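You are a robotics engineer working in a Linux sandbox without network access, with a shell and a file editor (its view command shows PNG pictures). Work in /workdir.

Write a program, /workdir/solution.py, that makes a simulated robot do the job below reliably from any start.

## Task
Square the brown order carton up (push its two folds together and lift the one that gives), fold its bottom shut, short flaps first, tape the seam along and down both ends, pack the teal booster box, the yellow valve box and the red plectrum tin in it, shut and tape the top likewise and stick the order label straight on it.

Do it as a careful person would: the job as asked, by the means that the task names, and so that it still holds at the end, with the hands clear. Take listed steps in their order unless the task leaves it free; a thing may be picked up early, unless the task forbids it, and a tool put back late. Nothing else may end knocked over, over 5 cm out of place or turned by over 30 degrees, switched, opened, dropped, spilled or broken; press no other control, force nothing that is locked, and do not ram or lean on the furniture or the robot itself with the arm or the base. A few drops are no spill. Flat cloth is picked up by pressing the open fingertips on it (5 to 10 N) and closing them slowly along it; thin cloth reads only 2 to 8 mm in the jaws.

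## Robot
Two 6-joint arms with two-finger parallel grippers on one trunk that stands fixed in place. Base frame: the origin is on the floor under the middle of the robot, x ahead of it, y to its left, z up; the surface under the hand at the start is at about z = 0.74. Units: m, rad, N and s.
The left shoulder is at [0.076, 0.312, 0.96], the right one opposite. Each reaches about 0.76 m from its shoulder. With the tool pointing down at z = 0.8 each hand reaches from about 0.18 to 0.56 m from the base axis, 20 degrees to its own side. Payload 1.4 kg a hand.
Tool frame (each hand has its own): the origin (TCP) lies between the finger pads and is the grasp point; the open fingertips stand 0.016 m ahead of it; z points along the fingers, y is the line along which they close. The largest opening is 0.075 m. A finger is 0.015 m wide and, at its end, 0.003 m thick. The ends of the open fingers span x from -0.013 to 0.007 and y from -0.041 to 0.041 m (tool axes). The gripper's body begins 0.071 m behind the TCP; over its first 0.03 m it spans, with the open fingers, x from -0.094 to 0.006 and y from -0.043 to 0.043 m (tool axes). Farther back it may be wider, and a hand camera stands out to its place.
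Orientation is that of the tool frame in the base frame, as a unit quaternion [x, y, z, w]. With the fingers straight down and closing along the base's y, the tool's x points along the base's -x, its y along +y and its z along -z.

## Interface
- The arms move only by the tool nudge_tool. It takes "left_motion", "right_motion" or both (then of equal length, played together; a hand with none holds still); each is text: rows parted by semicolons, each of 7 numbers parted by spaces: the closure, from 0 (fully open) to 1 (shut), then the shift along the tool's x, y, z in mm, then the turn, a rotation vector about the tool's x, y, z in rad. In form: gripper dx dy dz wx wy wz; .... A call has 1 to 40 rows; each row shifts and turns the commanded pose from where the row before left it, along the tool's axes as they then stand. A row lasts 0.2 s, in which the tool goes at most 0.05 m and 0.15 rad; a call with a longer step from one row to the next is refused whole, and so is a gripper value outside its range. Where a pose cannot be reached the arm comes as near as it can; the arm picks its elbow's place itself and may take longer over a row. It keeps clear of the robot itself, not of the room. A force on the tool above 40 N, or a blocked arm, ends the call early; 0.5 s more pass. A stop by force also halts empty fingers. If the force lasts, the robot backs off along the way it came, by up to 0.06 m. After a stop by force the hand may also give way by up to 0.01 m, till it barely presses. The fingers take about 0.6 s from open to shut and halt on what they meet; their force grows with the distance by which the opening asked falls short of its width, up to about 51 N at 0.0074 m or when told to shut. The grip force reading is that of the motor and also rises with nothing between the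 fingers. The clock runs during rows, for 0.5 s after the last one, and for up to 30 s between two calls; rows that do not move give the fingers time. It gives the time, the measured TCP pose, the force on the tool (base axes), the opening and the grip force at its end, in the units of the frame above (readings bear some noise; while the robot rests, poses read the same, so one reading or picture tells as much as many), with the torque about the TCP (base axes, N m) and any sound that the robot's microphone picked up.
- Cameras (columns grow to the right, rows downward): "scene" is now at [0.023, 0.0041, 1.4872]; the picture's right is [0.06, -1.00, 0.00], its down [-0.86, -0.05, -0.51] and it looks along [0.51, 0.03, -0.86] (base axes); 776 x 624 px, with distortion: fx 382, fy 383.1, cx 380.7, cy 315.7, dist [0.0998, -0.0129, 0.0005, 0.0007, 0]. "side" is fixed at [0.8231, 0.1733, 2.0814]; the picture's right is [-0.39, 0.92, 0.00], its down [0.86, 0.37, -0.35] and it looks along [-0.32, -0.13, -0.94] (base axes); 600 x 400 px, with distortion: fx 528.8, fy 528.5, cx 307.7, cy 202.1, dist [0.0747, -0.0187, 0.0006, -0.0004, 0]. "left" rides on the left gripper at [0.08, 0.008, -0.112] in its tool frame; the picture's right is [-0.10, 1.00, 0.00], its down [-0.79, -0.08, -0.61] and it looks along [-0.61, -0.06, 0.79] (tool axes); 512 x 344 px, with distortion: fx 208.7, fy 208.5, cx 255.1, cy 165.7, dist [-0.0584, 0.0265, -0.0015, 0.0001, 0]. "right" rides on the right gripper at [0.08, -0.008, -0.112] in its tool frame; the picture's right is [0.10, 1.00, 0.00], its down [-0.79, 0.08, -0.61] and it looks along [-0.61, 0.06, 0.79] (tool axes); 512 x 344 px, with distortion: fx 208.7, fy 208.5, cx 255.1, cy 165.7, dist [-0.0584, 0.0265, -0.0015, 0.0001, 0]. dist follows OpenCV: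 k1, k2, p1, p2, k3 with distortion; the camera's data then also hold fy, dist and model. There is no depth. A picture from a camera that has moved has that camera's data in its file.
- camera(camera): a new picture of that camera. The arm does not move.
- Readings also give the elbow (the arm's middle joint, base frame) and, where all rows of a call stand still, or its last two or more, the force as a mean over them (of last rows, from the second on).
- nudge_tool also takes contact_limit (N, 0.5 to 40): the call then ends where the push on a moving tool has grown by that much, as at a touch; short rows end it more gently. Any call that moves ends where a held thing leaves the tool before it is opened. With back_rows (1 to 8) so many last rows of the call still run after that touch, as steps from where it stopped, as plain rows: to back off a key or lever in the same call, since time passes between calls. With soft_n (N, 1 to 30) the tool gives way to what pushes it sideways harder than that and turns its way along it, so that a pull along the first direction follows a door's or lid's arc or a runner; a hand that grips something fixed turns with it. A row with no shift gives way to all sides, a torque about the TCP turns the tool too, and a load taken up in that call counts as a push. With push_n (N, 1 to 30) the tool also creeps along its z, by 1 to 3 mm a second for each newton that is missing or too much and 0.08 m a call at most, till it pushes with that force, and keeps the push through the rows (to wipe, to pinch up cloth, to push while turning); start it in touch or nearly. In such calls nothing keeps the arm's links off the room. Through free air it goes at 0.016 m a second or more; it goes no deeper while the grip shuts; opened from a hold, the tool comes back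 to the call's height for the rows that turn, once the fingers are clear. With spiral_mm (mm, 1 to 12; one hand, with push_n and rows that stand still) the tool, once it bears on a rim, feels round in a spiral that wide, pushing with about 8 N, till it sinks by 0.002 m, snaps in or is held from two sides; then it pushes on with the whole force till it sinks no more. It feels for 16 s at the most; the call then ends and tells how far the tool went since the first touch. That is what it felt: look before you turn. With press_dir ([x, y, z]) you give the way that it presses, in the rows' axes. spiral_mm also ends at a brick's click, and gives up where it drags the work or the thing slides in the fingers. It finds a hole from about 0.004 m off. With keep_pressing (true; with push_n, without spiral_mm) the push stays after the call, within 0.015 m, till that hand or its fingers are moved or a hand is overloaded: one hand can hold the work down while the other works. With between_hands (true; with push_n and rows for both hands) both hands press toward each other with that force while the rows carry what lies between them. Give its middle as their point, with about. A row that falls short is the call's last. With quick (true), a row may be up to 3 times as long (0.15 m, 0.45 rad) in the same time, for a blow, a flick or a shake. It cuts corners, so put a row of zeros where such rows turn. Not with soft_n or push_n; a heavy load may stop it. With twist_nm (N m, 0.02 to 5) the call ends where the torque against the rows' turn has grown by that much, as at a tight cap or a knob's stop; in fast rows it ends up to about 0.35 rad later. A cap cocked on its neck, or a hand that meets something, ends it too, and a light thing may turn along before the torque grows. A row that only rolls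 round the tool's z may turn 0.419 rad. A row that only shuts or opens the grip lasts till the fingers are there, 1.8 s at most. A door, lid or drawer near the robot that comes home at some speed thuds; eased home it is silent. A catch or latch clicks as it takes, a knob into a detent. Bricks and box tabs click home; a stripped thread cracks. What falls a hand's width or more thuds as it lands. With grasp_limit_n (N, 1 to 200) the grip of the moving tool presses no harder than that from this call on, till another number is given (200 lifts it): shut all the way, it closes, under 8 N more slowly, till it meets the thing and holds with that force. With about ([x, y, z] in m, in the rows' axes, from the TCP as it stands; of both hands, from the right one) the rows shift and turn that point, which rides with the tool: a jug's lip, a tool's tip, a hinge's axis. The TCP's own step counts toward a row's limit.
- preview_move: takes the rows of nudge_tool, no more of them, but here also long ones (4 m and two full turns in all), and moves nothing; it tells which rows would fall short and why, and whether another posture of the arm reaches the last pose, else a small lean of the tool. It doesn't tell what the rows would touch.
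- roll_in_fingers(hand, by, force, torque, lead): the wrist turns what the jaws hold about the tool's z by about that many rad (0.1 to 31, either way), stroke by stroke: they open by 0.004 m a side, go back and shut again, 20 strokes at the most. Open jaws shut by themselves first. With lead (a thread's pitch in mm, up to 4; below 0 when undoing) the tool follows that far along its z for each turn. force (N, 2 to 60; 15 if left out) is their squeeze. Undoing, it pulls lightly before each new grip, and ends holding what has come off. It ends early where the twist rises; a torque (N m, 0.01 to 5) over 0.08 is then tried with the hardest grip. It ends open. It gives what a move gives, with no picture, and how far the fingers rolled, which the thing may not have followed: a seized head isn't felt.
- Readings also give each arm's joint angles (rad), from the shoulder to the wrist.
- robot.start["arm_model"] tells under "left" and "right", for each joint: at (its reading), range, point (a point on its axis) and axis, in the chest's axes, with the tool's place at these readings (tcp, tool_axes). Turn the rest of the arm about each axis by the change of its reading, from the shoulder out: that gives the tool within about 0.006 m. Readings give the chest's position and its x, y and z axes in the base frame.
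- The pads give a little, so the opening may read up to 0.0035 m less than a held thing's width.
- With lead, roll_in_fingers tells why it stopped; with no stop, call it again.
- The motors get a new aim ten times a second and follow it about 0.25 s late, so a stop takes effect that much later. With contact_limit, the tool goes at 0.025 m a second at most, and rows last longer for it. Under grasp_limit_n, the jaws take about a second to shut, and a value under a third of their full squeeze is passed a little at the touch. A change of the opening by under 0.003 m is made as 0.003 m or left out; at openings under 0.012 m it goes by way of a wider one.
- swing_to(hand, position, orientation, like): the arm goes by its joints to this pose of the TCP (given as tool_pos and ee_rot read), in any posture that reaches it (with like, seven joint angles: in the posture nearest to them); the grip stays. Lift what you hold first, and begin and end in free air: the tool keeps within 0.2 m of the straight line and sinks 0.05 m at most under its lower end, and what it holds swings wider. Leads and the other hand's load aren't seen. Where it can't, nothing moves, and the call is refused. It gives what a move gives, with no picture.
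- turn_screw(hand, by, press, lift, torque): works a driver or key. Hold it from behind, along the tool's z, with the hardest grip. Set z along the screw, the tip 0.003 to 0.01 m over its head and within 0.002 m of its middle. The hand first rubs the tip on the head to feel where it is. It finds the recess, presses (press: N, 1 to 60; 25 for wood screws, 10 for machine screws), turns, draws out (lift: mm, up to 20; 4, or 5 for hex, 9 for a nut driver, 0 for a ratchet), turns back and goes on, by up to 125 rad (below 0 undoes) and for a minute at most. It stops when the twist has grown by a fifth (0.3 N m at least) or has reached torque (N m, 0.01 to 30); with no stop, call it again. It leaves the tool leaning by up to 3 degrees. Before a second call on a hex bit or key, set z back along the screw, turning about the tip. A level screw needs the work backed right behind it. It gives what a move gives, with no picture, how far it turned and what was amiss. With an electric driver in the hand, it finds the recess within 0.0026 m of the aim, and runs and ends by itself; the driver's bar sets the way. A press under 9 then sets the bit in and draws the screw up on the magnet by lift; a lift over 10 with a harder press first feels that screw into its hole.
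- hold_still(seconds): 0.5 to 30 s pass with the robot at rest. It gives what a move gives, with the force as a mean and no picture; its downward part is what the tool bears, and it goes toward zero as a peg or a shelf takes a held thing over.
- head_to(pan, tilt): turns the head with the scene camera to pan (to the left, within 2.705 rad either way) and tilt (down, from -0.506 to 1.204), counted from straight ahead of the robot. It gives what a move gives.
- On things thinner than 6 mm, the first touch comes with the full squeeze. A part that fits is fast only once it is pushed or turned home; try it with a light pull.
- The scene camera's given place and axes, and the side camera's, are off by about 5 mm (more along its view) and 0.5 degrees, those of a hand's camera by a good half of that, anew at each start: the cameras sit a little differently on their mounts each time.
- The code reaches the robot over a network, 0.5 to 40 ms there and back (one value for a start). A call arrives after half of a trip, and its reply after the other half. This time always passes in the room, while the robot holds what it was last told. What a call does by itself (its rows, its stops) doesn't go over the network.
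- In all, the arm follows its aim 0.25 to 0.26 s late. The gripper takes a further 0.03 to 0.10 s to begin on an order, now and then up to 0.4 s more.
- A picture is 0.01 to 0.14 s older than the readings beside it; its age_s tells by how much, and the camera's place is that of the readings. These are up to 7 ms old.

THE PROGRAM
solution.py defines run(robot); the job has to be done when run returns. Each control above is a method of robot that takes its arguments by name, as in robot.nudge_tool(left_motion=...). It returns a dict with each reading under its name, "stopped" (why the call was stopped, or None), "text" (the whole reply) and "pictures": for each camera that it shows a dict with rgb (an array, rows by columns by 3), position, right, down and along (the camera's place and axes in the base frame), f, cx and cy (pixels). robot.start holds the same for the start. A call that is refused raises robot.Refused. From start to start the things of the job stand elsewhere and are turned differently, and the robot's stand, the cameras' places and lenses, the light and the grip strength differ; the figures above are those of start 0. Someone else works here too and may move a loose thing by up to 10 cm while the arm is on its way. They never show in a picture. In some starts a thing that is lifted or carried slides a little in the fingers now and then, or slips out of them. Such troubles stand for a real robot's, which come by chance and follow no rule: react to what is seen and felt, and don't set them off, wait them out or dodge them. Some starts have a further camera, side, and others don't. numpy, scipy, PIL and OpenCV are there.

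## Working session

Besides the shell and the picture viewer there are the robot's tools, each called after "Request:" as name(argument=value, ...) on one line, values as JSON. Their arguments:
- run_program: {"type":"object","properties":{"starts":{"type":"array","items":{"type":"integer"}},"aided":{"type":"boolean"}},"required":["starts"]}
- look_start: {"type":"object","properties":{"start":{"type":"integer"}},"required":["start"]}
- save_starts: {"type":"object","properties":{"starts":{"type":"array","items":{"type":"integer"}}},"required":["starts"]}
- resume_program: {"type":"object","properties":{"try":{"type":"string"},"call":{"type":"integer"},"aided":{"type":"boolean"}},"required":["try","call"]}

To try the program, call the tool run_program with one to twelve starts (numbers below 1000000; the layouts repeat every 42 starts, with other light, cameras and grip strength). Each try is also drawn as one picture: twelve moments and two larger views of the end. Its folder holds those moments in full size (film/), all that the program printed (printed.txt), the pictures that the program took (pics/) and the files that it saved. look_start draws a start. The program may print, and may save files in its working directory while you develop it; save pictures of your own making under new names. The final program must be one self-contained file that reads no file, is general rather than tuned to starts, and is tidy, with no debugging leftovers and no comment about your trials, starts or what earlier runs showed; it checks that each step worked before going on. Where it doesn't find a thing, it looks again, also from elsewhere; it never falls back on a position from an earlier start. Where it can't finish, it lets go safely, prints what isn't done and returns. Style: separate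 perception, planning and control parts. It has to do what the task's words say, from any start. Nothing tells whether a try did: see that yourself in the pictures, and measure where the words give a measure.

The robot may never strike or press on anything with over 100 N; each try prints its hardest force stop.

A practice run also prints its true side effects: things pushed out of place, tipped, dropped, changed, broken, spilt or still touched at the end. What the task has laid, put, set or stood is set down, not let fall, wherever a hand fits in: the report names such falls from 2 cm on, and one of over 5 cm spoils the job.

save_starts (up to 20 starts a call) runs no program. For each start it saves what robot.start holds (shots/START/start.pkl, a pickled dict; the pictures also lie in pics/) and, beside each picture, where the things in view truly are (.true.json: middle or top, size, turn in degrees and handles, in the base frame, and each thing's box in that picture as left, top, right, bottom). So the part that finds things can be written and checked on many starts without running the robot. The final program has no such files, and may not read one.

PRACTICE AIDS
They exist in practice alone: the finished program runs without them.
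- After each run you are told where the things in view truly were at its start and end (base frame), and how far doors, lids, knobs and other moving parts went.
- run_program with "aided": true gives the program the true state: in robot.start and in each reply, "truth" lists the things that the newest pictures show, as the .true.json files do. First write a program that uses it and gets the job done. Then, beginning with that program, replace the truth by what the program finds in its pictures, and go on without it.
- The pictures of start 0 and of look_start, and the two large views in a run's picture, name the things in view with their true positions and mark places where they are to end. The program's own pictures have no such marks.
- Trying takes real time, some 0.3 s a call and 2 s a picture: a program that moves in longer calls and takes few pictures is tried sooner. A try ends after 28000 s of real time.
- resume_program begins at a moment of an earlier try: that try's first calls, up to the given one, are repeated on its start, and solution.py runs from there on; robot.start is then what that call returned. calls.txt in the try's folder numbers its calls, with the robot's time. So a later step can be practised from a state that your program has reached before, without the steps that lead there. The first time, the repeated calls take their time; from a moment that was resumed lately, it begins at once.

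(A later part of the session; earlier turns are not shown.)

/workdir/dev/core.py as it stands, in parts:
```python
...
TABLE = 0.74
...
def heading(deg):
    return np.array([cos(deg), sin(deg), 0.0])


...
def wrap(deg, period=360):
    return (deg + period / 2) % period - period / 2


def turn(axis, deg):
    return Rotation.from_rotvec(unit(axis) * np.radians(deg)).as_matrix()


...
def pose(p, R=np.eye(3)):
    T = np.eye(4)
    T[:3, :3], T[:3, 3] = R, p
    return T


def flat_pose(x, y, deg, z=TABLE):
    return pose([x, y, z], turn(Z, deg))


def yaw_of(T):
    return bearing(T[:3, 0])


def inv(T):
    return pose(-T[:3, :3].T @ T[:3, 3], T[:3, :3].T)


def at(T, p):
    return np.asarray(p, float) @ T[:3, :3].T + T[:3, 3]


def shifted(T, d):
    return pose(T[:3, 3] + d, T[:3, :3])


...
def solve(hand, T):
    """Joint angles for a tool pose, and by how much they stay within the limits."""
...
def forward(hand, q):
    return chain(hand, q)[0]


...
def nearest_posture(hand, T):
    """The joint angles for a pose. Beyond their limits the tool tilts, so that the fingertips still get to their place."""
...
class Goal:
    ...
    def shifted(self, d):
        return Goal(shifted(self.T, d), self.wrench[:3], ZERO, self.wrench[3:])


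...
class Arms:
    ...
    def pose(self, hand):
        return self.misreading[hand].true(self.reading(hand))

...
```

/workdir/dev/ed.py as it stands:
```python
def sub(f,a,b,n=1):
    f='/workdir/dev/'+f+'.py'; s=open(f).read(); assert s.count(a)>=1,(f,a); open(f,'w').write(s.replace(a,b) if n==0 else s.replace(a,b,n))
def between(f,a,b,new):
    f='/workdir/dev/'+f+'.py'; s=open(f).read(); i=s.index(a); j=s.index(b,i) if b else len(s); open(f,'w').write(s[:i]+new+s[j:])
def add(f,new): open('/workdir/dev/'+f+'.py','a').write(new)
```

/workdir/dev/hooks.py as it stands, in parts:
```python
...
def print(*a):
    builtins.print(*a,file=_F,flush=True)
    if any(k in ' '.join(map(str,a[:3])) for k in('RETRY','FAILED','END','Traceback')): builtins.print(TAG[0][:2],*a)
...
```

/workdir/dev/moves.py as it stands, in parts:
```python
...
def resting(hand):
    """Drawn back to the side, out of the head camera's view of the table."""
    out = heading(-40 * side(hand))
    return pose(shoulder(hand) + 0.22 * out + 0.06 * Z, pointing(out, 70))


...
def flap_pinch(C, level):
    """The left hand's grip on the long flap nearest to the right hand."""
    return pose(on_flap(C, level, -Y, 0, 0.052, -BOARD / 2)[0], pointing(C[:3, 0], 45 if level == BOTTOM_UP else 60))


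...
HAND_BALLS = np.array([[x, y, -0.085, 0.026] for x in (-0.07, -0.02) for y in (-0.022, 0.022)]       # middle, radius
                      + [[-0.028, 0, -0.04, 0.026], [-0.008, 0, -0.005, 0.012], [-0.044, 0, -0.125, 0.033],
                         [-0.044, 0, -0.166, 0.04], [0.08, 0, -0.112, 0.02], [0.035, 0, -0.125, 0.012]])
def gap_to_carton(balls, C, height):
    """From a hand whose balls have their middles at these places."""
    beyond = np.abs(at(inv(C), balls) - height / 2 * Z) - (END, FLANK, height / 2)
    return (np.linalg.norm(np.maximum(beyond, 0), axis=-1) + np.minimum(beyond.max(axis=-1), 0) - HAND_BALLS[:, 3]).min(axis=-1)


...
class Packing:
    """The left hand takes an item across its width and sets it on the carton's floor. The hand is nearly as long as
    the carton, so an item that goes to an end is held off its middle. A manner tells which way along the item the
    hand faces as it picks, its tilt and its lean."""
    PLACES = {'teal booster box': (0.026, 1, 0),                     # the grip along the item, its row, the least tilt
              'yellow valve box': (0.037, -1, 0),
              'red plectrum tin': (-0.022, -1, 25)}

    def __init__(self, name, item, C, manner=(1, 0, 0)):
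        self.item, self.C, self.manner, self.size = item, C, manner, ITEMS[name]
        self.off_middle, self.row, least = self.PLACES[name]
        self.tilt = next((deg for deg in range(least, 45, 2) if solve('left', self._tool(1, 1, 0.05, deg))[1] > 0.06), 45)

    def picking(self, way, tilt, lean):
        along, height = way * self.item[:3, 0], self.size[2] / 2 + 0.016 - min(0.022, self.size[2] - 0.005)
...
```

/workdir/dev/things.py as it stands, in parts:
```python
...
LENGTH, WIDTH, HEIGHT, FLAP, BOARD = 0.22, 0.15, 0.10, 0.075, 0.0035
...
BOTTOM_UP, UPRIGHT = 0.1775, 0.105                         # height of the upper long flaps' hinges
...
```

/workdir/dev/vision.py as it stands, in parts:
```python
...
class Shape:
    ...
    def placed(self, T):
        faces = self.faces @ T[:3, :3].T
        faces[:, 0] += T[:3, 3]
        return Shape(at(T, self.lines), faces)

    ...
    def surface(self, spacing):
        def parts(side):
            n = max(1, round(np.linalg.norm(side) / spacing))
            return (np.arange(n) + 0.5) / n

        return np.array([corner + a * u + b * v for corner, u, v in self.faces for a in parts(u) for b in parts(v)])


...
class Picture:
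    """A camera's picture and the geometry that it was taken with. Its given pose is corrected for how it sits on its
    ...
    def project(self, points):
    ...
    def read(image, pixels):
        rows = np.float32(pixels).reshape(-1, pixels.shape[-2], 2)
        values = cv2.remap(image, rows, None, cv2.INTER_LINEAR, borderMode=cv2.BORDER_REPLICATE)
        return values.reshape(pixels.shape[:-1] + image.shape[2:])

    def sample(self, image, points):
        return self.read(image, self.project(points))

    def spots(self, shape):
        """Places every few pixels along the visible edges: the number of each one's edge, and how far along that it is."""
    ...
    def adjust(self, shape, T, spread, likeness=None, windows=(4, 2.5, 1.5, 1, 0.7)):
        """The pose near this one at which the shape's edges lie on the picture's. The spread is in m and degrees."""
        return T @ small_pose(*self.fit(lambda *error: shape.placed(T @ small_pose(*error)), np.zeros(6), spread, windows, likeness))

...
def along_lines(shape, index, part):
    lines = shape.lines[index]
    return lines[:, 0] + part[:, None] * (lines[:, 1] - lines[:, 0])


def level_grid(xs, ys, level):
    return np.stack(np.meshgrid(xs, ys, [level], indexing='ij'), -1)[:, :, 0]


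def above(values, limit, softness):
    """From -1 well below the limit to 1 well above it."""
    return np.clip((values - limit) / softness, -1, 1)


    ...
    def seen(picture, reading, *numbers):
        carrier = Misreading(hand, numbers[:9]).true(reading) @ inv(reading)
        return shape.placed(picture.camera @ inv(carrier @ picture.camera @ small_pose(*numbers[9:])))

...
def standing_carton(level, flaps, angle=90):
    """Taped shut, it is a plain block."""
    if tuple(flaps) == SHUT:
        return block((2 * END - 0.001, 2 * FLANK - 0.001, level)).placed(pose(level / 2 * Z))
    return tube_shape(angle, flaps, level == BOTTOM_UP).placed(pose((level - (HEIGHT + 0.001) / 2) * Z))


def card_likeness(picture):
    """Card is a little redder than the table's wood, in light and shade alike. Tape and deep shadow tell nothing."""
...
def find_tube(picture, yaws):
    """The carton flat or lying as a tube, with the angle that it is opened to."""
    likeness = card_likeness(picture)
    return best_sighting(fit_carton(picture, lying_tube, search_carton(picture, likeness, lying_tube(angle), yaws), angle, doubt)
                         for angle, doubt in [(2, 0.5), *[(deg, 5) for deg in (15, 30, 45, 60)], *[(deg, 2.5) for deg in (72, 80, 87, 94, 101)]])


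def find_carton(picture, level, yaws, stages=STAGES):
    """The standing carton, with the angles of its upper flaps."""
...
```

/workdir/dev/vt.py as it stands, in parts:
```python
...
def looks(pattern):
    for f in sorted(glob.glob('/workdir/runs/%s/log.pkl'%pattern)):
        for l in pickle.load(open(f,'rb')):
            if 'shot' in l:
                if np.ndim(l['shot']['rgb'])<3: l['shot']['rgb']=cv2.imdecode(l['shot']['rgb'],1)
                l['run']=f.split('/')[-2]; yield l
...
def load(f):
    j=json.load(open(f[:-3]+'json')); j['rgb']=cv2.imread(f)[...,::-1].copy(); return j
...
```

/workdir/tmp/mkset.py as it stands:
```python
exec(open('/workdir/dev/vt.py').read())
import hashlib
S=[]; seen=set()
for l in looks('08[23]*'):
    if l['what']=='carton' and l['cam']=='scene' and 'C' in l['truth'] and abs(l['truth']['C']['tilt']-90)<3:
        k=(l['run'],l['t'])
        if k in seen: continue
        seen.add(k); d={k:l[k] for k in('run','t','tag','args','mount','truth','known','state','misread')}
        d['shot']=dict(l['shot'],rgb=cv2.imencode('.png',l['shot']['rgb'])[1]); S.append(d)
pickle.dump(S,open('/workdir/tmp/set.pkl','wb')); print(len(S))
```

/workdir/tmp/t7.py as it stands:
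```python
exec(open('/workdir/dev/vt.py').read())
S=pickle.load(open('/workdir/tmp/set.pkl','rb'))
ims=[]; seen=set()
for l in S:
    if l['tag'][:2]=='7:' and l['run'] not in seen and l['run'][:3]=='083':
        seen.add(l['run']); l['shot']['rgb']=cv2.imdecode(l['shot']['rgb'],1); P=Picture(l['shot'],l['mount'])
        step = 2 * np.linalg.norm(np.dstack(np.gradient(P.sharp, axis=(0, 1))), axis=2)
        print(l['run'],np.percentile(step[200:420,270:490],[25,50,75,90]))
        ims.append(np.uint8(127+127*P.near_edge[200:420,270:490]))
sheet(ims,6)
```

View /workdir/tmp/a.png

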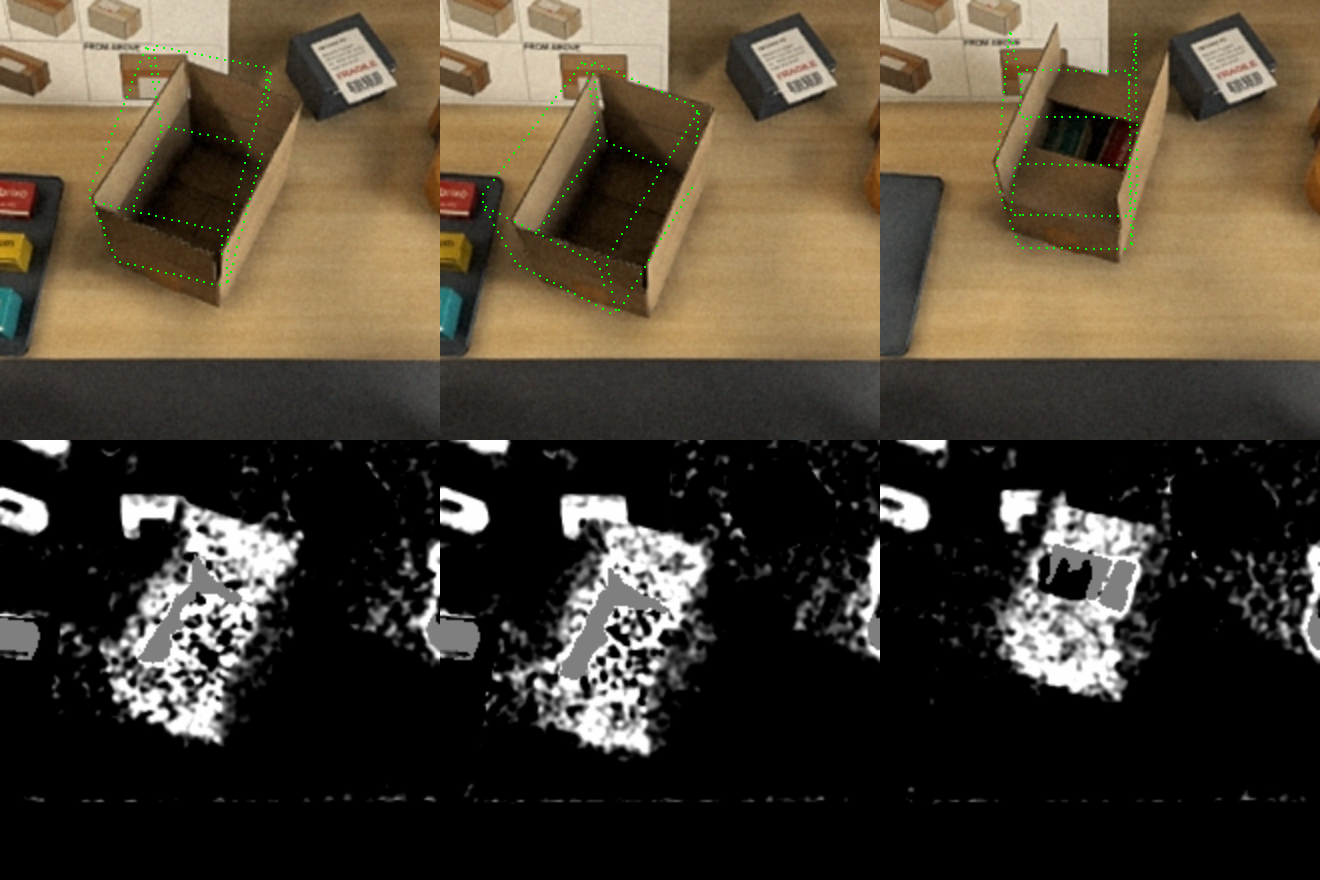

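```bash
cd /workdir; sed -i "s/08\[23\]\*/083*/" tmp/mkset.py; python3 tmp/mkset.py; python3 tmp/t7.py
```

```text
243
083_start10 [0.061 0.102 0.207 0.485]
083_start17 [0.061 0.101 0.187 0.436]
083_start7 [0.037 0.065 0.183 0.448]
```

View /workdir/tmp/a.png

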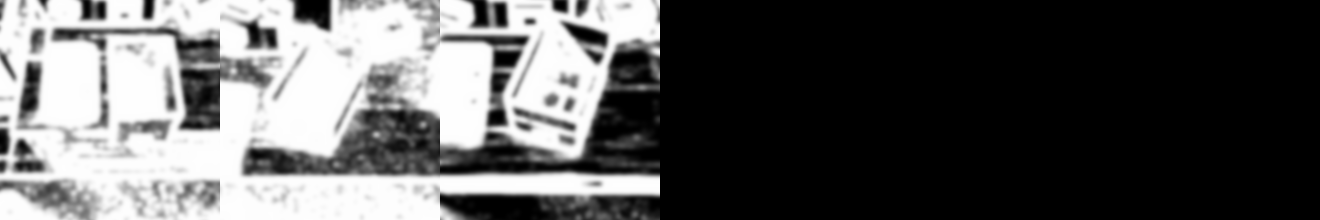

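```bash
cd /workdir; cp dev/vision.py tmp/vision_083.py; cat dev/ed.py; python3 - <<'E'
exec(open('/workdir/dev/ed.py').read())
between('vision','    @functools.cached_property\n    def near_edge','    def project(','''    @functools.cached_property
    def near_edge(self):
        """For each of eight directions, from -1 to 1: how near each pixel is to a straight edge that runs that way."""
        layers = []
        for along, across in ((heading(deg)[:2], heading(deg + 90)[:2]) for deg in np.arange(0, 180, 22.5)):
            grid = np.dstack(np.meshgrid(*[np.arange(-6, 7)] * 2))
            kernel = grid @ across * np.exp(-(grid @ across / 1.2) ** 2 - (grid @ along / 5) ** 2)
            step = np.linalg.norm(cv2.filter2D(self.sharp, -1, 2 * kernel / np.abs(kernel).sum()), axis=2)
            layers.append(cv2.GaussianBlur(cv2.dilate(np.float32(above(step, 0.11, 0.06)), np.ones((4, 4))), (0, 0), 2) * self.free)
        return np.vstack(layers)

''')
between('vision','    def search(self, patches','    def adjust(','''    def on_edges(self, shape, places, deg):
        """How well the shape's outline, turned so, lies on the picture's edges at each of these places."""
        middle = places.mean(0)
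        shape = shape.placed(pose(middle, turn(Z, deg)))
        index, part = (values[::3] for values in self.spots(shape))
        run = np.diff(self.project(shape.lines), axis=1)[index, 0]
        layer = np.round(np.arctan2(run[:, 1], run[:, 0]) / np.pi * 8) % 8
        pixels = self.project(places[:, None] - middle + along_lines(shape, index, part))
        rows = np.clip(pixels[..., 1], 0, len(self.rgb) - 1) + layer * len(self.rgb)
        return self.read(self.near_edge, np.dstack([pixels[..., 0], rows])).mean(1) if len(index) else 0.0

    def search(self, patches, level, xs, ys, yaws, outline=None):
        """The pose in which the points of each patch lie best on their likeness, and the outline on edges."""
        def score(places, deg):
            return (sum(self.sample(likeness, places[:, None] + points @ turn(Z, deg).T).mean(1) for likeness, points in patches)
                    + (EW * self.on_edges(outline, places, deg) if outline else 0))

        patches = [(likeness * self.free, points) for likeness, points in patches]
        grids = [np.arange(*grid) for grid in (xs, ys, yaws)]
        for shrink in (3, 9, None):
            places = level_grid(*grids[:2], level).reshape(-1, 3)
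            scores = np.array([score(places, deg) for deg in grids[2]])
            row, column = np.unravel_index(scores.argmax(), scores.shape)
            found = (*places[column, :2], grids[2][row])
            if not shrink:
                return flat_pose(*found, level)
            grids = [value + np.arange(-4, 5) * grid[2] / shrink for value, grid in zip(found, (xs, ys, yaws))]

''')
between('vision','def search_carton(','def find_tube(','''EW = 1.5
def search_carton(picture, likeness, shape, yaws):
    return picture.search([(likeness, shape.surface(0.035))], TABLE, (0.26, 0.66, 0.015), (-0.27, 0.28, 0.015), yaws, shape)


''')
E
cat > tmp/t8.py <<'E'
exec(open('/workdir/dev/vt.py').read())
S=pickle.load(open('/workdir/tmp/set.pkl','rb')); k=int(sys.argv[1]); n=int(sys.argv[2])
R=[]; t0=time.time()
for l in S[k::n]:
    l['shot']['rgb']=cv2.imdecode(l['shot']['rgb'],1); P=Picture(l['shot'],l['mount']); level,yaw=l['args']; c=l['truth']['C']
    kn=l['known']; i=int(l['tag'].split(':')[0])
    lk=card_likeness(P); out=[]
    best=find_carton(P,level,(yaw-32,yaw+33,8))
    def err(T): p=at(inv(T),c['centre']); return np.array([p[0]*1000,(abs(p[1])-.0768)*1000,wrap(yaw_of(T)-c['yaw'],180)])
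    e=err(best.pose)
    if abs(e[:2]).max()>9 or abs(e[2])>2.5: print(l['run'],l['t'],i,'fit',e.round(),best.angles,round(best.support,2))
    for EW in (.7,1.5,3):
        T=search_carton(P,lk,standing_carton(level,tuple(best.angles)),(yaw-32,yaw+33,8)); out.append(np.abs(err(T)/(1,1,.4)).max())
    EW=1.5
    R.append(out)
R=np.array(R); print(len(R),time.time()-t0,np.percentile(R,[50,90,97,100],axis=0).T)
E
export OMP_NUM_THREADS=1; python3 tmp/t8.py 0 2 & python3 tmp/t8.py 1 2; wait
```

```text
def sub(f,a,b,n=1):
    f='/workdir/dev/'+f+'.py'; s=open(f).read(); assert s.count(a)>=1,(f,a); open(f,'w').write(s.replace(a,b) if n==0 else s.replace(a,b,n))
def between(f,a,b,new):
    f='/workdir/dev/'+f+'.py'; s=open(f).read(); i=s.index(a); j=s.index(b,i) if b else len(s); open(f,'w').write(s[:i]+new+s[j:])
def add(f,new): open('/workdir/dev/'+f+'.py','a').write(new)
083_start1 281.0 2 fit [-3.  9. -1.] [ 0  0  0 -6] 0.8
083_start10 773.5 7 fit [  4. -39.  -3.] [75 99 57 33] 0.62
122 509.0038642883301 [[ 4.13   6.563  7.937 32.178]
 [ 3.957  6.182  6.967 33.954]
 [ 3.643  6.066  6.587 35.763]]
083_start10 810.4 7 fit [-593.  279.   51.] [-3  0 21  0] 0.49
121 514.6489689350128 [[  4.022   6.773   9.235  72.984]
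 [  4.005   6.131   6.882 543.444]
 [  3.738   6.045   7.846 452.698]]
```

```bash
cd /workdir; python3 - <<'E'
exec(open('/workdir/dev/ed.py').read())
sub('vision','EW = 1.5\n',''); sub('vision','EW * self','1.5 * self')
E
cat > tmp/t9.py <<'E'
exec(open('/workdir/dev/vt.py').read())
k=int(sys.argv[1]); R=[]; seen=set(); t0=time.time()
for l in looks('083*'):
    if l['what']!='tube' or 'C' not in l['truth'] or (l['run'],l['t']) in seen: continue
    seen.add((l['run'],l['t']))
    if len(seen)%2!=k: continue
    P=Picture(l['shot'],l['mount']); c=l['truth']['C']; f=find_tube(P,(-122,-57,8))
    e=np.array([*(f.pose[:2,3]-c['centre'][:2])*1000,yaw_of(f.pose)-c['yaw']]); R.append(abs(e))
    if abs(e).max()>6: print(l['run'],l['t'],e,f.angles,f.support)
print(len(R),time.time()-t0,np.percentile(R,[50,90,100],axis=0).T)
E
export OMP_NUM_THREADS=1; python3 tmp/t9.py 0 & python3 tmp/t9.py 1; wait
```

```text
083_start1 40.0 [123.442 222.826 -18.714] 1.3452496148334687 0.46109210263878836
083_start1 72.8 [133.366 307.082  12.098] 102.43785170329491 0.43687101037563725
083_start1 82.3 [  7.383 -21.197   2.152] 5.2881896063693965 0.6111164946482789
083_start1 92.2 [-48.214   7.227 -22.995] 45.34823331747699 0.4703549686325941
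083_start10 30.6 [ 0.723 13.619 -0.776] -0.00040375069452469603 0.6764577377069285
083_start10 40.3 [-2.666 14.63   1.708] 0.8171067248159181 0.6852601462984961
083_start10 60.1 [10.473  8.987 -3.05 ] 2.37756158914943 0.6491440218722305
083_start10 78.8 [-5.601 13.175 -2.535] 1.518415980585554 0.638546095959079
083_start17 25.7 [ 16.885 -37.958 -20.034] 77.7285960407579 0.5572961694222868
083_start2 24.3 [-55.876 -86.077 -20.426] 94.91980034990387 0.5404029418169203
083_start2 33.5 [-14.781   1.232  -1.859] 2.0745138737500697 0.6405487517669096
083_start2 43.2 [-5.363  6.512  0.462] 2.9032054180872153 0.603147250995277
083_start2 64.0 [7.103 5.353 0.467] 3.0447324444896546 0.6540970174397582
083_start2 73.2 [ 147.118 -286.455  -25.184] 87.05909089725336 0.5120138813054685
083_start2 82.9 [-10.248  83.939   7.169] 80.54885335784205 0.5415872444510945
083_start20 17.3 [17.705 -0.234 -2.895] 0.7802675158463213 0.6861433177053966
083_start1 35.0 [-8.228 -7.614  0.15 ] 2.682749997273241 0.5818499422564735
083_start1 45.1 [ 5.786 -7.554  0.187] 5.450727297124864 0.731594672659154
083_start1 68.1 [112.002 267.928 -28.906] 95.50234923764835 0.5279586555399391
083_start1 77.4 [  56.248 -148.848    2.923] 19.340930035355033 0.46776038128623126
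083_start1 87.2 [  6.577 -10.591   2.601] 2.657211366314594 0.616396917945632
083_start10 16.9 [-4.33  10.589  0.586] 1.6180866195043895 0.659001505220049
083_start10 25.9 [178.183 379.09    6.24 ] 71.91988780529388 0.44453836382236767
083_start10 35.5 [ 55.752 226.638  -0.809] 2.5785896890158284 0.4853811770254248
083_start10 64.8 [182.446 364.303  23.681] 1.8803615903929674 0.4233652556395444
083_start10 74.0 [-6.345 15.459 -3.253] 1.7725822255767758 0.6566330278192032
083_start10 83.7 [-107.947   52.237   -5.626] 44.46347536337598 0.5603817226737655
083_start10 119.6 [-7.605  4.295 -1.641] 6.396093345303747 0.7222368717002633
083_start17 21.1 [ 9.729  4.992 -3.883] 1.077429349604852 0.5728031741606259
083_start17 40.1 [-77.795 169.606  -2.385] 60.207550536796695 0.6033979802431755
083_start2 19.6 [-9.14  -3.176 -0.202] 2.2937773018752106 0.5935757858386744
083_start2 28.7 [-9.204 -3.62  -0.637] -0.07576059306559824 0.6860905807402647
083_start2 38.4 [-6.657  6.571 -0.078] 0.45635717595712855 0.6174221895231059
083_start2 68.7 [ 18.362 103.263  -6.728] 93.70346624606901 0.5157683534667359
083_start2 78.0 [ 9.48  21.275 -1.512] 1.4967323101014047 0.6673101501030594
083_start2 87.7 [-181.357   76.786    6.552] 73.25752787647116 0.5004492308723792
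083_start20 22.0 [ 7.117 -5.421 -1.493] 2.560519497200017 0.5558449958473896
083_start20 31.2 [-103.209  -26.741    3.078] 62.03954675178001 0.5647332019279119
083_start20 41.0 [  9.91 -12.47  -1.85] 2.855449006327863 0.6220414923693066
083_start20 62.3 [-75.811 -22.717   2.385] 45.317828626580926 0.5536489852836377
083_start20 71.6 [ -46.236 -100.948  -36.978] 93.66093082573335 0.5593768208333314
083_start20 81.3 [-17.512   7.183   0.028] 1.4104081462981197 0.6452893004086911
083_start28 22.9 [9.775 5.09  2.697] 11.371590454593372 0.6535179200969027
083_start28 46.6 [ 3.289 13.355  3.814] 12.09224673753465 0.5864698173456702
083_start28 67.8 [ -95.533 -239.257  -23.93 ] 94.04624206351116 0.4922214260855864
083_start28 86.6 [ 6.426 -5.38   0.698] 2.3889085456700303 0.6013725943650934
083_start3 20.8 [14.225 -5.36  -3.011] 1.82709468790669 0.7329345261308855
083_start3 29.8 [ 24.25    0.729 -18.922] 87.31702324859855 0.5682177445728956
083_start3 39.4 [ 271.121 -291.464  -30.687] 45.13047541427509 0.5776758431903312
083_start3 70.5 [-163.649   97.433   -3.019] 60.290186290988544 0.41476404322626376
083_start3 79.8 [ -2.507 -17.212   2.542] 3.1030320374185125 0.6940872173216857
083_start3 89.5 [-4.47  -8.626  0.582] 0.9797867268348981 0.562358358475497
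083_start31 16.8 [3.275 7.782 1.435] 1.4120292321546515 0.6061935987014915
Traceback (most recent call last):
  File "/workdir/tmp/t9.py", line 7, in <module>
    P=Picture(l['shot'],l['mount']); c=l['truth']['C']; f=find_tube(P,(-122,-57,8))
                                                          ~~~~~~~~~^^^^^^^^^^^^^^^^
  File "<string>", line 855, in find_tube
  File "<string>", line 845, in best_sighting
  File "<string>", line 855, in <genexpr>
  File "<string>", line 838, in fit_carton
  File "<string>", line 640, in fit
  File "<string>", line 701, in fit_edges
  File "<string>", line 701, in <genexpr>
  File "<string>", line 634, in pulls
  File "<string>", line 19, in check
Failed: the thing is out of view
Traceback (most recent call last):
  File "/workdir/tmp/t9.py", line 7, in <module>
    P=Picture(l['shot'],l['mount']); c=l['truth']['C']; f=find_tube(P,(-122,-57,8))
                                                          ~~~~~~~~~^^^^^^^^^^^^^^^^
  File "<string>", line 855, in find_tube
  File "<string>", line 845, in best_sighting
  File "<string>", line 855, in <genexpr>
  File "<string>", line 838, in fit_carton
  File "<string>", line 640, in fit
  File "<string>", line 701, in fit_edges
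  File "<string>", line 701, in <genexpr>
  File "<string>", line 634, in pulls
  File "<string>", line 19, in check
Failed: the thing is out of view
```

```bash
cd /workdir; sed -i "s/if l\['what'\]!='tube' or/if l['what']!='tube' or l['cam']!='scene' or/" tmp/t9.py; export OMP_NUM_THREADS=1; python3 tmp/t9.py 0 | tail -8 & python3 tmp/t9.py 1 | tail -8; wait
```

```text
29 128.31990027427673 [[0.853 1.78  2.315]
 [0.695 1.554 2.772]
 [0.26  0.72  1.082]]
083_start10 119.6 [-7.605  4.295 -1.641] 6.396093345303747 0.7222368717002633
30 129.0881643295288 [[0.756 1.992 7.605]
 [0.915 2.555 4.295]
 [0.331 0.864 1.641]]
```

```bash
cd /workdir; for s in 1 2 3 5 7 8 17 20 28 31; do echo "== $s: $(awk '/^9:/{f=1} /^10:/{f=0} f{print}' runs/083_start$s/detail.txt | grep "^      " | sed 's/ booster box//;s/ valve box//;s/ plectrum tin//' | tail -3| tr -s ' ' | tr '\n' ';')"; awk '/^10:/{f=1} /^12:/{f=0} f{print}' runs/083_start$s/detail.txt | grep "deep\|turned\|stuck" | tail -n +2 | head -3 | sed 's/.*\(lt=[0-9-]*\).*\(rt=[0-9-]*\)/\1 \2/' | cut -c1-70 | tr '\n' '|'; awk '/^11:/{f=1} /^12:/{f=0} f{print}' runs/083_start$s/detail.txt | grep "^   \(8\|18\|30\|42\) " | head -4 | sed 's/.*R \[.*\] \[.*\] //' | tr '\n' ' '; echo; done
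```

```text
== 1:  yellow [-47. -45. 27.] 4 0 [0.747, 0.787]; red [ 54. -35. 18.] 1 0 [0.747, 0.769]; order label [355. -66. 75.] -47 0 [0.814, 0.816];
lt=143 rt=129 miss [ 1 -3  7] [ 1 -2  3] F [ 1  4 -7] [ 0 -4 -6]|lt=90 rt=78 miss [-1  1  3] [-6 -1  2] F [ 1 -1 -1] [ 1  0 -2]|[0 5 0] [ 1 12 -3] [ 0 10 -5] [ 0  7 -6] 
== 2:  yellow [-49. -44. 27.] 0 0 [0.747, 0.787]; red [ 58. -38. 18.] 0 0 [0.747, 0.769]; order label [301. -72. 75.] -63 0 [0.814, 0.816];
lt=149 rt=129 miss [ 5 -3  8] [-2 -3 -1] F [ 1  5 -8] [ 0 -4 -5]|lt=94 rt=78 miss [-2  3  2] [-3  2  2] F [ 1 -1 -2] [ 1  0 -2]|[0 5 0] [ 0  7 -2] [ 0  5 -3] [ 0  3 -4] 
== 3:  yellow [-49. -48. 27.] 3 0 [0.747, 0.787]; red [ 55. -37. 18.] 1 0 [0.747, 0.769]; order label [280. -78. 75.] 89 0 [0.814, 0.816];
lt=144 rt=129 miss [-2 -3  8] [ 1 -2  1] F [ 2  5 -9] [ 0 -4 -5]|lt=91 rt=78 miss [0 0 4] [-4  0 -2] F [ 3 -2 -5] [0 0 1]|[ 0  7 -1] [ 0  9 -3] [ 0  8 -4] [ 0  4 -4] 
== 5:  yellow [-37. -51. 27.] 8 0 [0.747, 0.787]; red [ 61. -36. 18.] 1 0 [0.747, 0.769]; order label [306. -55. 75.] -61 0 [0.814, 0.816];
lt=145 rt=129 miss [-1 -2  6] [ 2 -3  0] F [ 2  4 -7] [ 0 -4 -5]|lt=91 rt=77 miss [0 1 3] [2 0 0] F [ 0 -1 -1] [0 0 0]|[ 1  7 -2] [ 1  9 -3] [ 1  9 -5] [ 1  9 -7] 
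== 7:  yellow [-43. -50. 27.] 5 0 [0.747, 0.787]; red [ 60. -39. 18.] 1 0 [0.747, 0.769]; order label [269. -67. 75.] -51 0 [0.814, 0.816];
lt=142 rt=129 miss [-1  0  8] [ 0 -2  2] F [ 1  4 -8] [ 0 -4 -5]|lt=89 rt=77 miss [0 1 3] [-1 -1  3] F [ 1 -1 -2] [ 1  0 -2]|[ 1  8 -1] [ 1 13 -4] [ 1  9 -5] [ 1  6 -5] 
== 8:  yellow [-44. -45. 27.] 4 0 [0.747, 0.787]; red [ 58. -36. 18.] 1 0 [0.747, 0.769]; order label [316. -2. 75.] -60 0 [0.814, 0.816];
lt=156 rt=129 miss [ 2 -4  9] [ -8  -5 -12] F [ 1  5 -8] [-1 -6  2]|lt=94 rt=78 miss [2 3 1] [-2  0 -8] F [ 0 -1 -1] [-2  2  6]|[ 1  6 -4] [ 1  9 -5] [ 1  8 -6] [ 1  0 -4] 
== 17:  teal [16. 39. 27.] 3 3 [0.743, 0.791]; yellow [-44. -47. 27.] 1 0 [0.747, 0.787]; red [ 57. -39. 18.] 0 0 [0.747, 0.769];
lt=129 rt=132 miss [-3 -2  6] [5 0 7] F [ 2  4 -8] [ 0 -4 -8]|lt=77 rt=79 miss [2 1 4] [-1  1 -1] F [ 1 -2 -4] [0 0 0]|   RETRY 936.9 a long flap is stuck|[ 0 14 -3] [ 0 16 -5] [-1 15 -6] [-3  9 -4] 
== 20:  yellow [-39. -50. 27.] 7 0 [0.747, 0.787]; red [ 59. -38. 18.] 0 0 [0.747, 0.769]; order label [317. -86. 75.] -61 0 [0.814, 0.816];
lt=148 rt=129 miss [ 2 -6  7] [-3 -5 -1] F [ 1  5 -7] [ 0 -4 -5]|lt=92 rt=78 miss [3 0 3] [-3 -1 -2] F [ 0 -1 -2] [0 0 1]|   RETRY 844.8 a long flap is stuck|[ 0  5 -1] [ 0  7 -3] [ 0 10 -5] [ 0  7 -6] 
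== 28:  yellow [-38. -47. 27.] 5 0 [0.747, 0.787]; red [ 60. -34. 18.] 2 0 [0.747, 0.769]; order label [305. -71. 75.] -50 0 [0.814, 0.816];
lt=145 rt=129 miss [-3 -2  8] [-3 -2  0] F [ 1  4 -8] [ 0 -4 -4]|lt=92 rt=77 miss [-2  1  2] [-4  2  1] F [ 1 -1 -2] [ 0  0 -1]|[0 2 0] [ 0  5 -2] [ 0  5 -3] [ 0  3 -3] 
== 31:  yellow [-32. -48. 27.] 1 0 [0.747, 0.787]; red [ 61. -30. 18.] 4 0 [0.747, 0.769]; order label [353. -33. 75.] -61 0 [0.814, 0.816];
lt=146 rt=129 miss [ 0 -1 10] [ 0 -5 -1] F [ 2  4 -8] [-1 -4 -4]|lt=92 rt=77 miss [1 1 5] [-3 -1  1] F [ 1 -2 -4] [ 0  0 -1]|   RETRY 1104.8 a long flap is stuck|[ 0  9 -2] [ 0  8 -3] [ 0  8 -5] [ 0  6 -5] 
```

```bash
cd /workdir; for s in 20 31; do grep -B11 -A3 "a long flap is stuck" runs/083_start$s/detail.txt | cut -c1-130; done; for s in 1 3 7; do awk '/^11:/{f=1} /^12:/{f=0} f{print}' runs/083_start$s/detail.txt | grep "^   \(8\|18\|30\|55\|90\) " | cut -c1-120 | head -5; done
```

```text
   55 797.1 L [-55  57  -3] [-3  0  2] [ 1 -5 -4] R [-26 -27  34] [-1  3  1] [ 0  5 -7]
   70 798.5 L [-56  57  -3] [-4  0  2] [ 1 -4 -4] R [-27 -19  19] [-2  5 -1] [ 0  1 -6]
   82 799.7 L [-56  58  -3] [-4  1  2] [ 1 -3 -4] R [-27 -16   7] [-2  5 -3] [ 0  0 -7]
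   90 800.6 L [-56  59  -3] [-4  2  2] [ 1 -2 -4] R [-27 -17  -2] [-2  3 -4] [ 0 -1 -9]
   > carton 819.6 [431 -17] -33 84 99 0 54 err [ 5 -2] -0.4 90  sup 0.74
   > carton_has_moved 831.1 False 0.018 12.673 -0.071 0.4 52.383 0.732
   play -0.0015 0.0015
   8 838.7 L [ 3 78 47] [ 3  6 -8] [ 3 -7 -1] R [  4 -75 -14] [4 2 3] [-1  7 -1]
   18 839.7 L [ 4 73 48] [ 4  8 -6] [ 0 -8 -1] R [  4 -75 -14] [4 2 3] [-1  8 -1]
   30 840.9 L [ 6 70 42] [  6  18 -10] [  1 -11  -4] R [  4 -75 -14] [4 2 3] [ 0  7 -1]
   42 842.0 L [ 8 74 23] [  8  31 -21] [  1 -12  -5] R [  4 -75 -14] [4 2 3] [-1  7 -1]
   RETRY 844.8 a long flap is stuck
   > carton 853.9 [428 -23] -32 84 96 0 54 err [ 4 -2] 0.5 90 ft=52 sup 0.75
   > carton_has_moved 865.8 False 0.032 30.097 -12.43 0.312 54.351 0.745
   play 0.0003 0.0004
   55 1056.7 L [-55  59  -1] [-3  0  4] [ 1 -5 -4] R [-26 -24  36] [-1  5  3] [ 0  4 -6]
   70 1058.0 L [-54  60  -1] [-2  1  4] [ 1 -4 -3] R [-26 -15  20] [-1  8  0] [ 0  0 -5]
   82 1059.2 L [-55  60  -1] [-3  1  3] [ 1 -2 -3] R [-26 -12   7] [-1  8 -2] [ 0 -1 -6]
   90 1060.1 L [-54  61  -1] [-2  2  3] [ 1 -2 -3] R [-25 -13  -1] [ 0  7 -2] [ 0 -1 -9]
   > carton 1079.3 [454 -15] -33 87 99 0 48 err [4 1] -0.3 90  sup 0.79
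   > carton_has_moved 1090.7 False 0.035 36.069 -5.543 0.354 51.157 0.764
   play -0.0023 0.0014
   8 1098.5 L [-2 75 51] [-2  1 -4] [ 2 -6 -1] R [  3 -76 -14] [3 2 3] [ 0  7 -1]
   18 1099.5 L [ 1 70 57] [1 5 2] [ 0 -8 -2] R [  3 -75 -14] [3 2 3] [ 0  8 -1]
   30 1100.7 L [ 2 67 56] [ 2 13  4] [  2 -10  -4] R [  3 -75 -14] [3 2 3] [ 0  8 -1]
   42 1101.8 L [ 1 73 28] [  1  28 -15] [  2 -12  -5] R [  3 -75 -13] [3 2 4] [ 0  8 -1]
   RETRY 1104.8 a long flap is stuck
   > carton 1113.8 [451 -18] -33 87 99 3 48 err [4 1] -0.1 90  sup 0.79
   > carton 1113.8 [451 -17] -33 84 96 3 48 err [4 1] -0.0 90  sup 0.77
   play -0.0021 0.0005
   8 910.3 L [-58  59  -3] [-6  0  1] [ 1 -6 -3] R [-26 -66  55] [-1  0  0] [0 5 0]
   18 911.5 L [-58  58  -3] [-6 -1  1] [ 1 -6 -3] R [-26 -60  54] [-1 -3  0] [ 1 12 -3]
   30 912.8 L [-58  58  -4] [-6 -1  1] [ 1 -6 -3] R [-25 -45  57] [0 0 5] [ 0 10 -5]
   55 915.4 L [-58  59  -4] [-6 -1  1] [ 1 -5 -3] R [-25 -22  40] [0 6 7] [ 0  5 -7]
   90 919.0 L [-58  61  -4] [-6  1  1] [ 1 -2 -3] R [-26 -10  -2] [-1  9 -4] [ 0 -3 -7]
   8 746.8 L [-56  59  -3] [-4  0  1] [ 1 -6 -4] R [-25 -63  58] [0 2 3] [ 0  7 -1]
   18 748.0 L [-56  58  -4] [-4  0  1] [ 1 -6 -4] R [-25 -54  55] [0 0 1] [ 0  9 -3]
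   30 749.1 L [-56  58  -4] [-4  0  1] [ 1 -6 -4] R [-25 -43  51] [0 1 0] [ 0  8 -4]
   55 751.6 L [-56  59  -3] [-4  0  1] [ 1 -5 -4] R [-26 -24  34] [-1  2  1] [ 0  4 -6]
   90 755.1 L [-57  60  -4] [-5  2  1] [ 1 -2 -4] R [-26 -14  -1] [-1  4 -2] [  0  -1 -10]
   8 808.9 L [-58  60  -4] [-6  0  1] [ 1 -6 -3] R [-27 -65  60] [-2  1  5] [ 1  8 -1]
   18 810.1 L [-58  59  -4] [-6  0  1] [ 1 -6 -3] R [-27 -56  58] [-2  0  4] [ 1 13 -4]
   30 811.3 L [-58  59  -4] [-6  0  1] [ 1 -6 -3] R [-27 -44  54] [-2  1  3] [ 1  9 -5]
   55 813.8 L [-58  60  -4] [-6  0  1] [ 1 -5 -3] R [-29 -23  38] [-4  5  4] [ 1  6 -8]
   90 817.3 L [-58  61  -4] [-6  2  0] [ 1 -2 -3] R [-28 -12  -1] [-3  7 -3] [ 1  0 -9]
```

```bash
cd /workdir; cat > tmp/t10.py <<'E'
exec(open('/workdir/dev/vt.py').read())
exec(open('/workdir/dev/plan.py').read()); exec(open('/workdir/dev/moves.py').read())
def path(h,A,B,n=10):
    a,b=nearest_posture(h,A),nearest_posture(h,B); return [forward(h,a+(b-a)*i/n) for i in range(n+1)]
for C,lv in ((flat_pose(.393,-.073,3),UPRIGHT),(flat_pose(.428,-.085,-32),UPRIGHT),(flat_pose(.42,0,-30),UPRIGHT),(flat_pose(.4,0,-95),BOTTOM_UP),(flat_pose(.4,-.1,-100),BOTTOM_UP)):
    B=shifted(flap_pinch(C,lv),.08*Z); P=path('left',resting('left'),B)
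    print(solve('left',B)[1].round(2),'gap',np.array([gap_to_carton(at(T,HAND_BALLS[:,:3]),C,lv+FLAP) for T in P]),'low',np.array([(at(T,HAND_BALLS[:,:3])[:,2]-HAND_BALLS[:,3]).min()-TABLE-lv-FLAP for T in P]))
E
python3 tmp/t10.py
```

```text
-0.38 gap [ 0.411  0.39   0.359  0.316  0.257  0.185  0.107  0.039  0.004 -0.024  0.018] low [ 0.096  0.103  0.107  0.106  0.102  0.093  0.073  0.039  0.004 -0.028 -0.057]
-0.16 gap [0.416 0.4   0.376 0.345 0.304 0.257 0.207 0.149 0.096 0.074 0.053] low [0.096 0.11  0.121 0.127 0.128 0.126 0.118 0.107 0.092 0.074 0.053]
0.39 gap [0.344 0.323 0.296 0.262 0.224 0.184 0.145 0.104 0.077 0.066 0.053] low [0.096 0.1   0.103 0.104 0.103 0.099 0.094 0.087 0.077 0.066 0.053]
0.53 gap [0.308 0.284 0.258 0.23  0.192 0.15  0.105 0.065 0.049 0.052 0.054] low [0.023 0.027 0.03  0.034 0.037 0.04  0.043 0.046 0.049 0.052 0.054]
0.38 gap [0.391 0.373 0.345 0.312 0.273 0.222 0.165 0.107 0.061 0.056 0.054] low [0.023 0.031 0.038 0.044 0.048 0.052 0.054 0.056 0.056 0.056 0.054]
```

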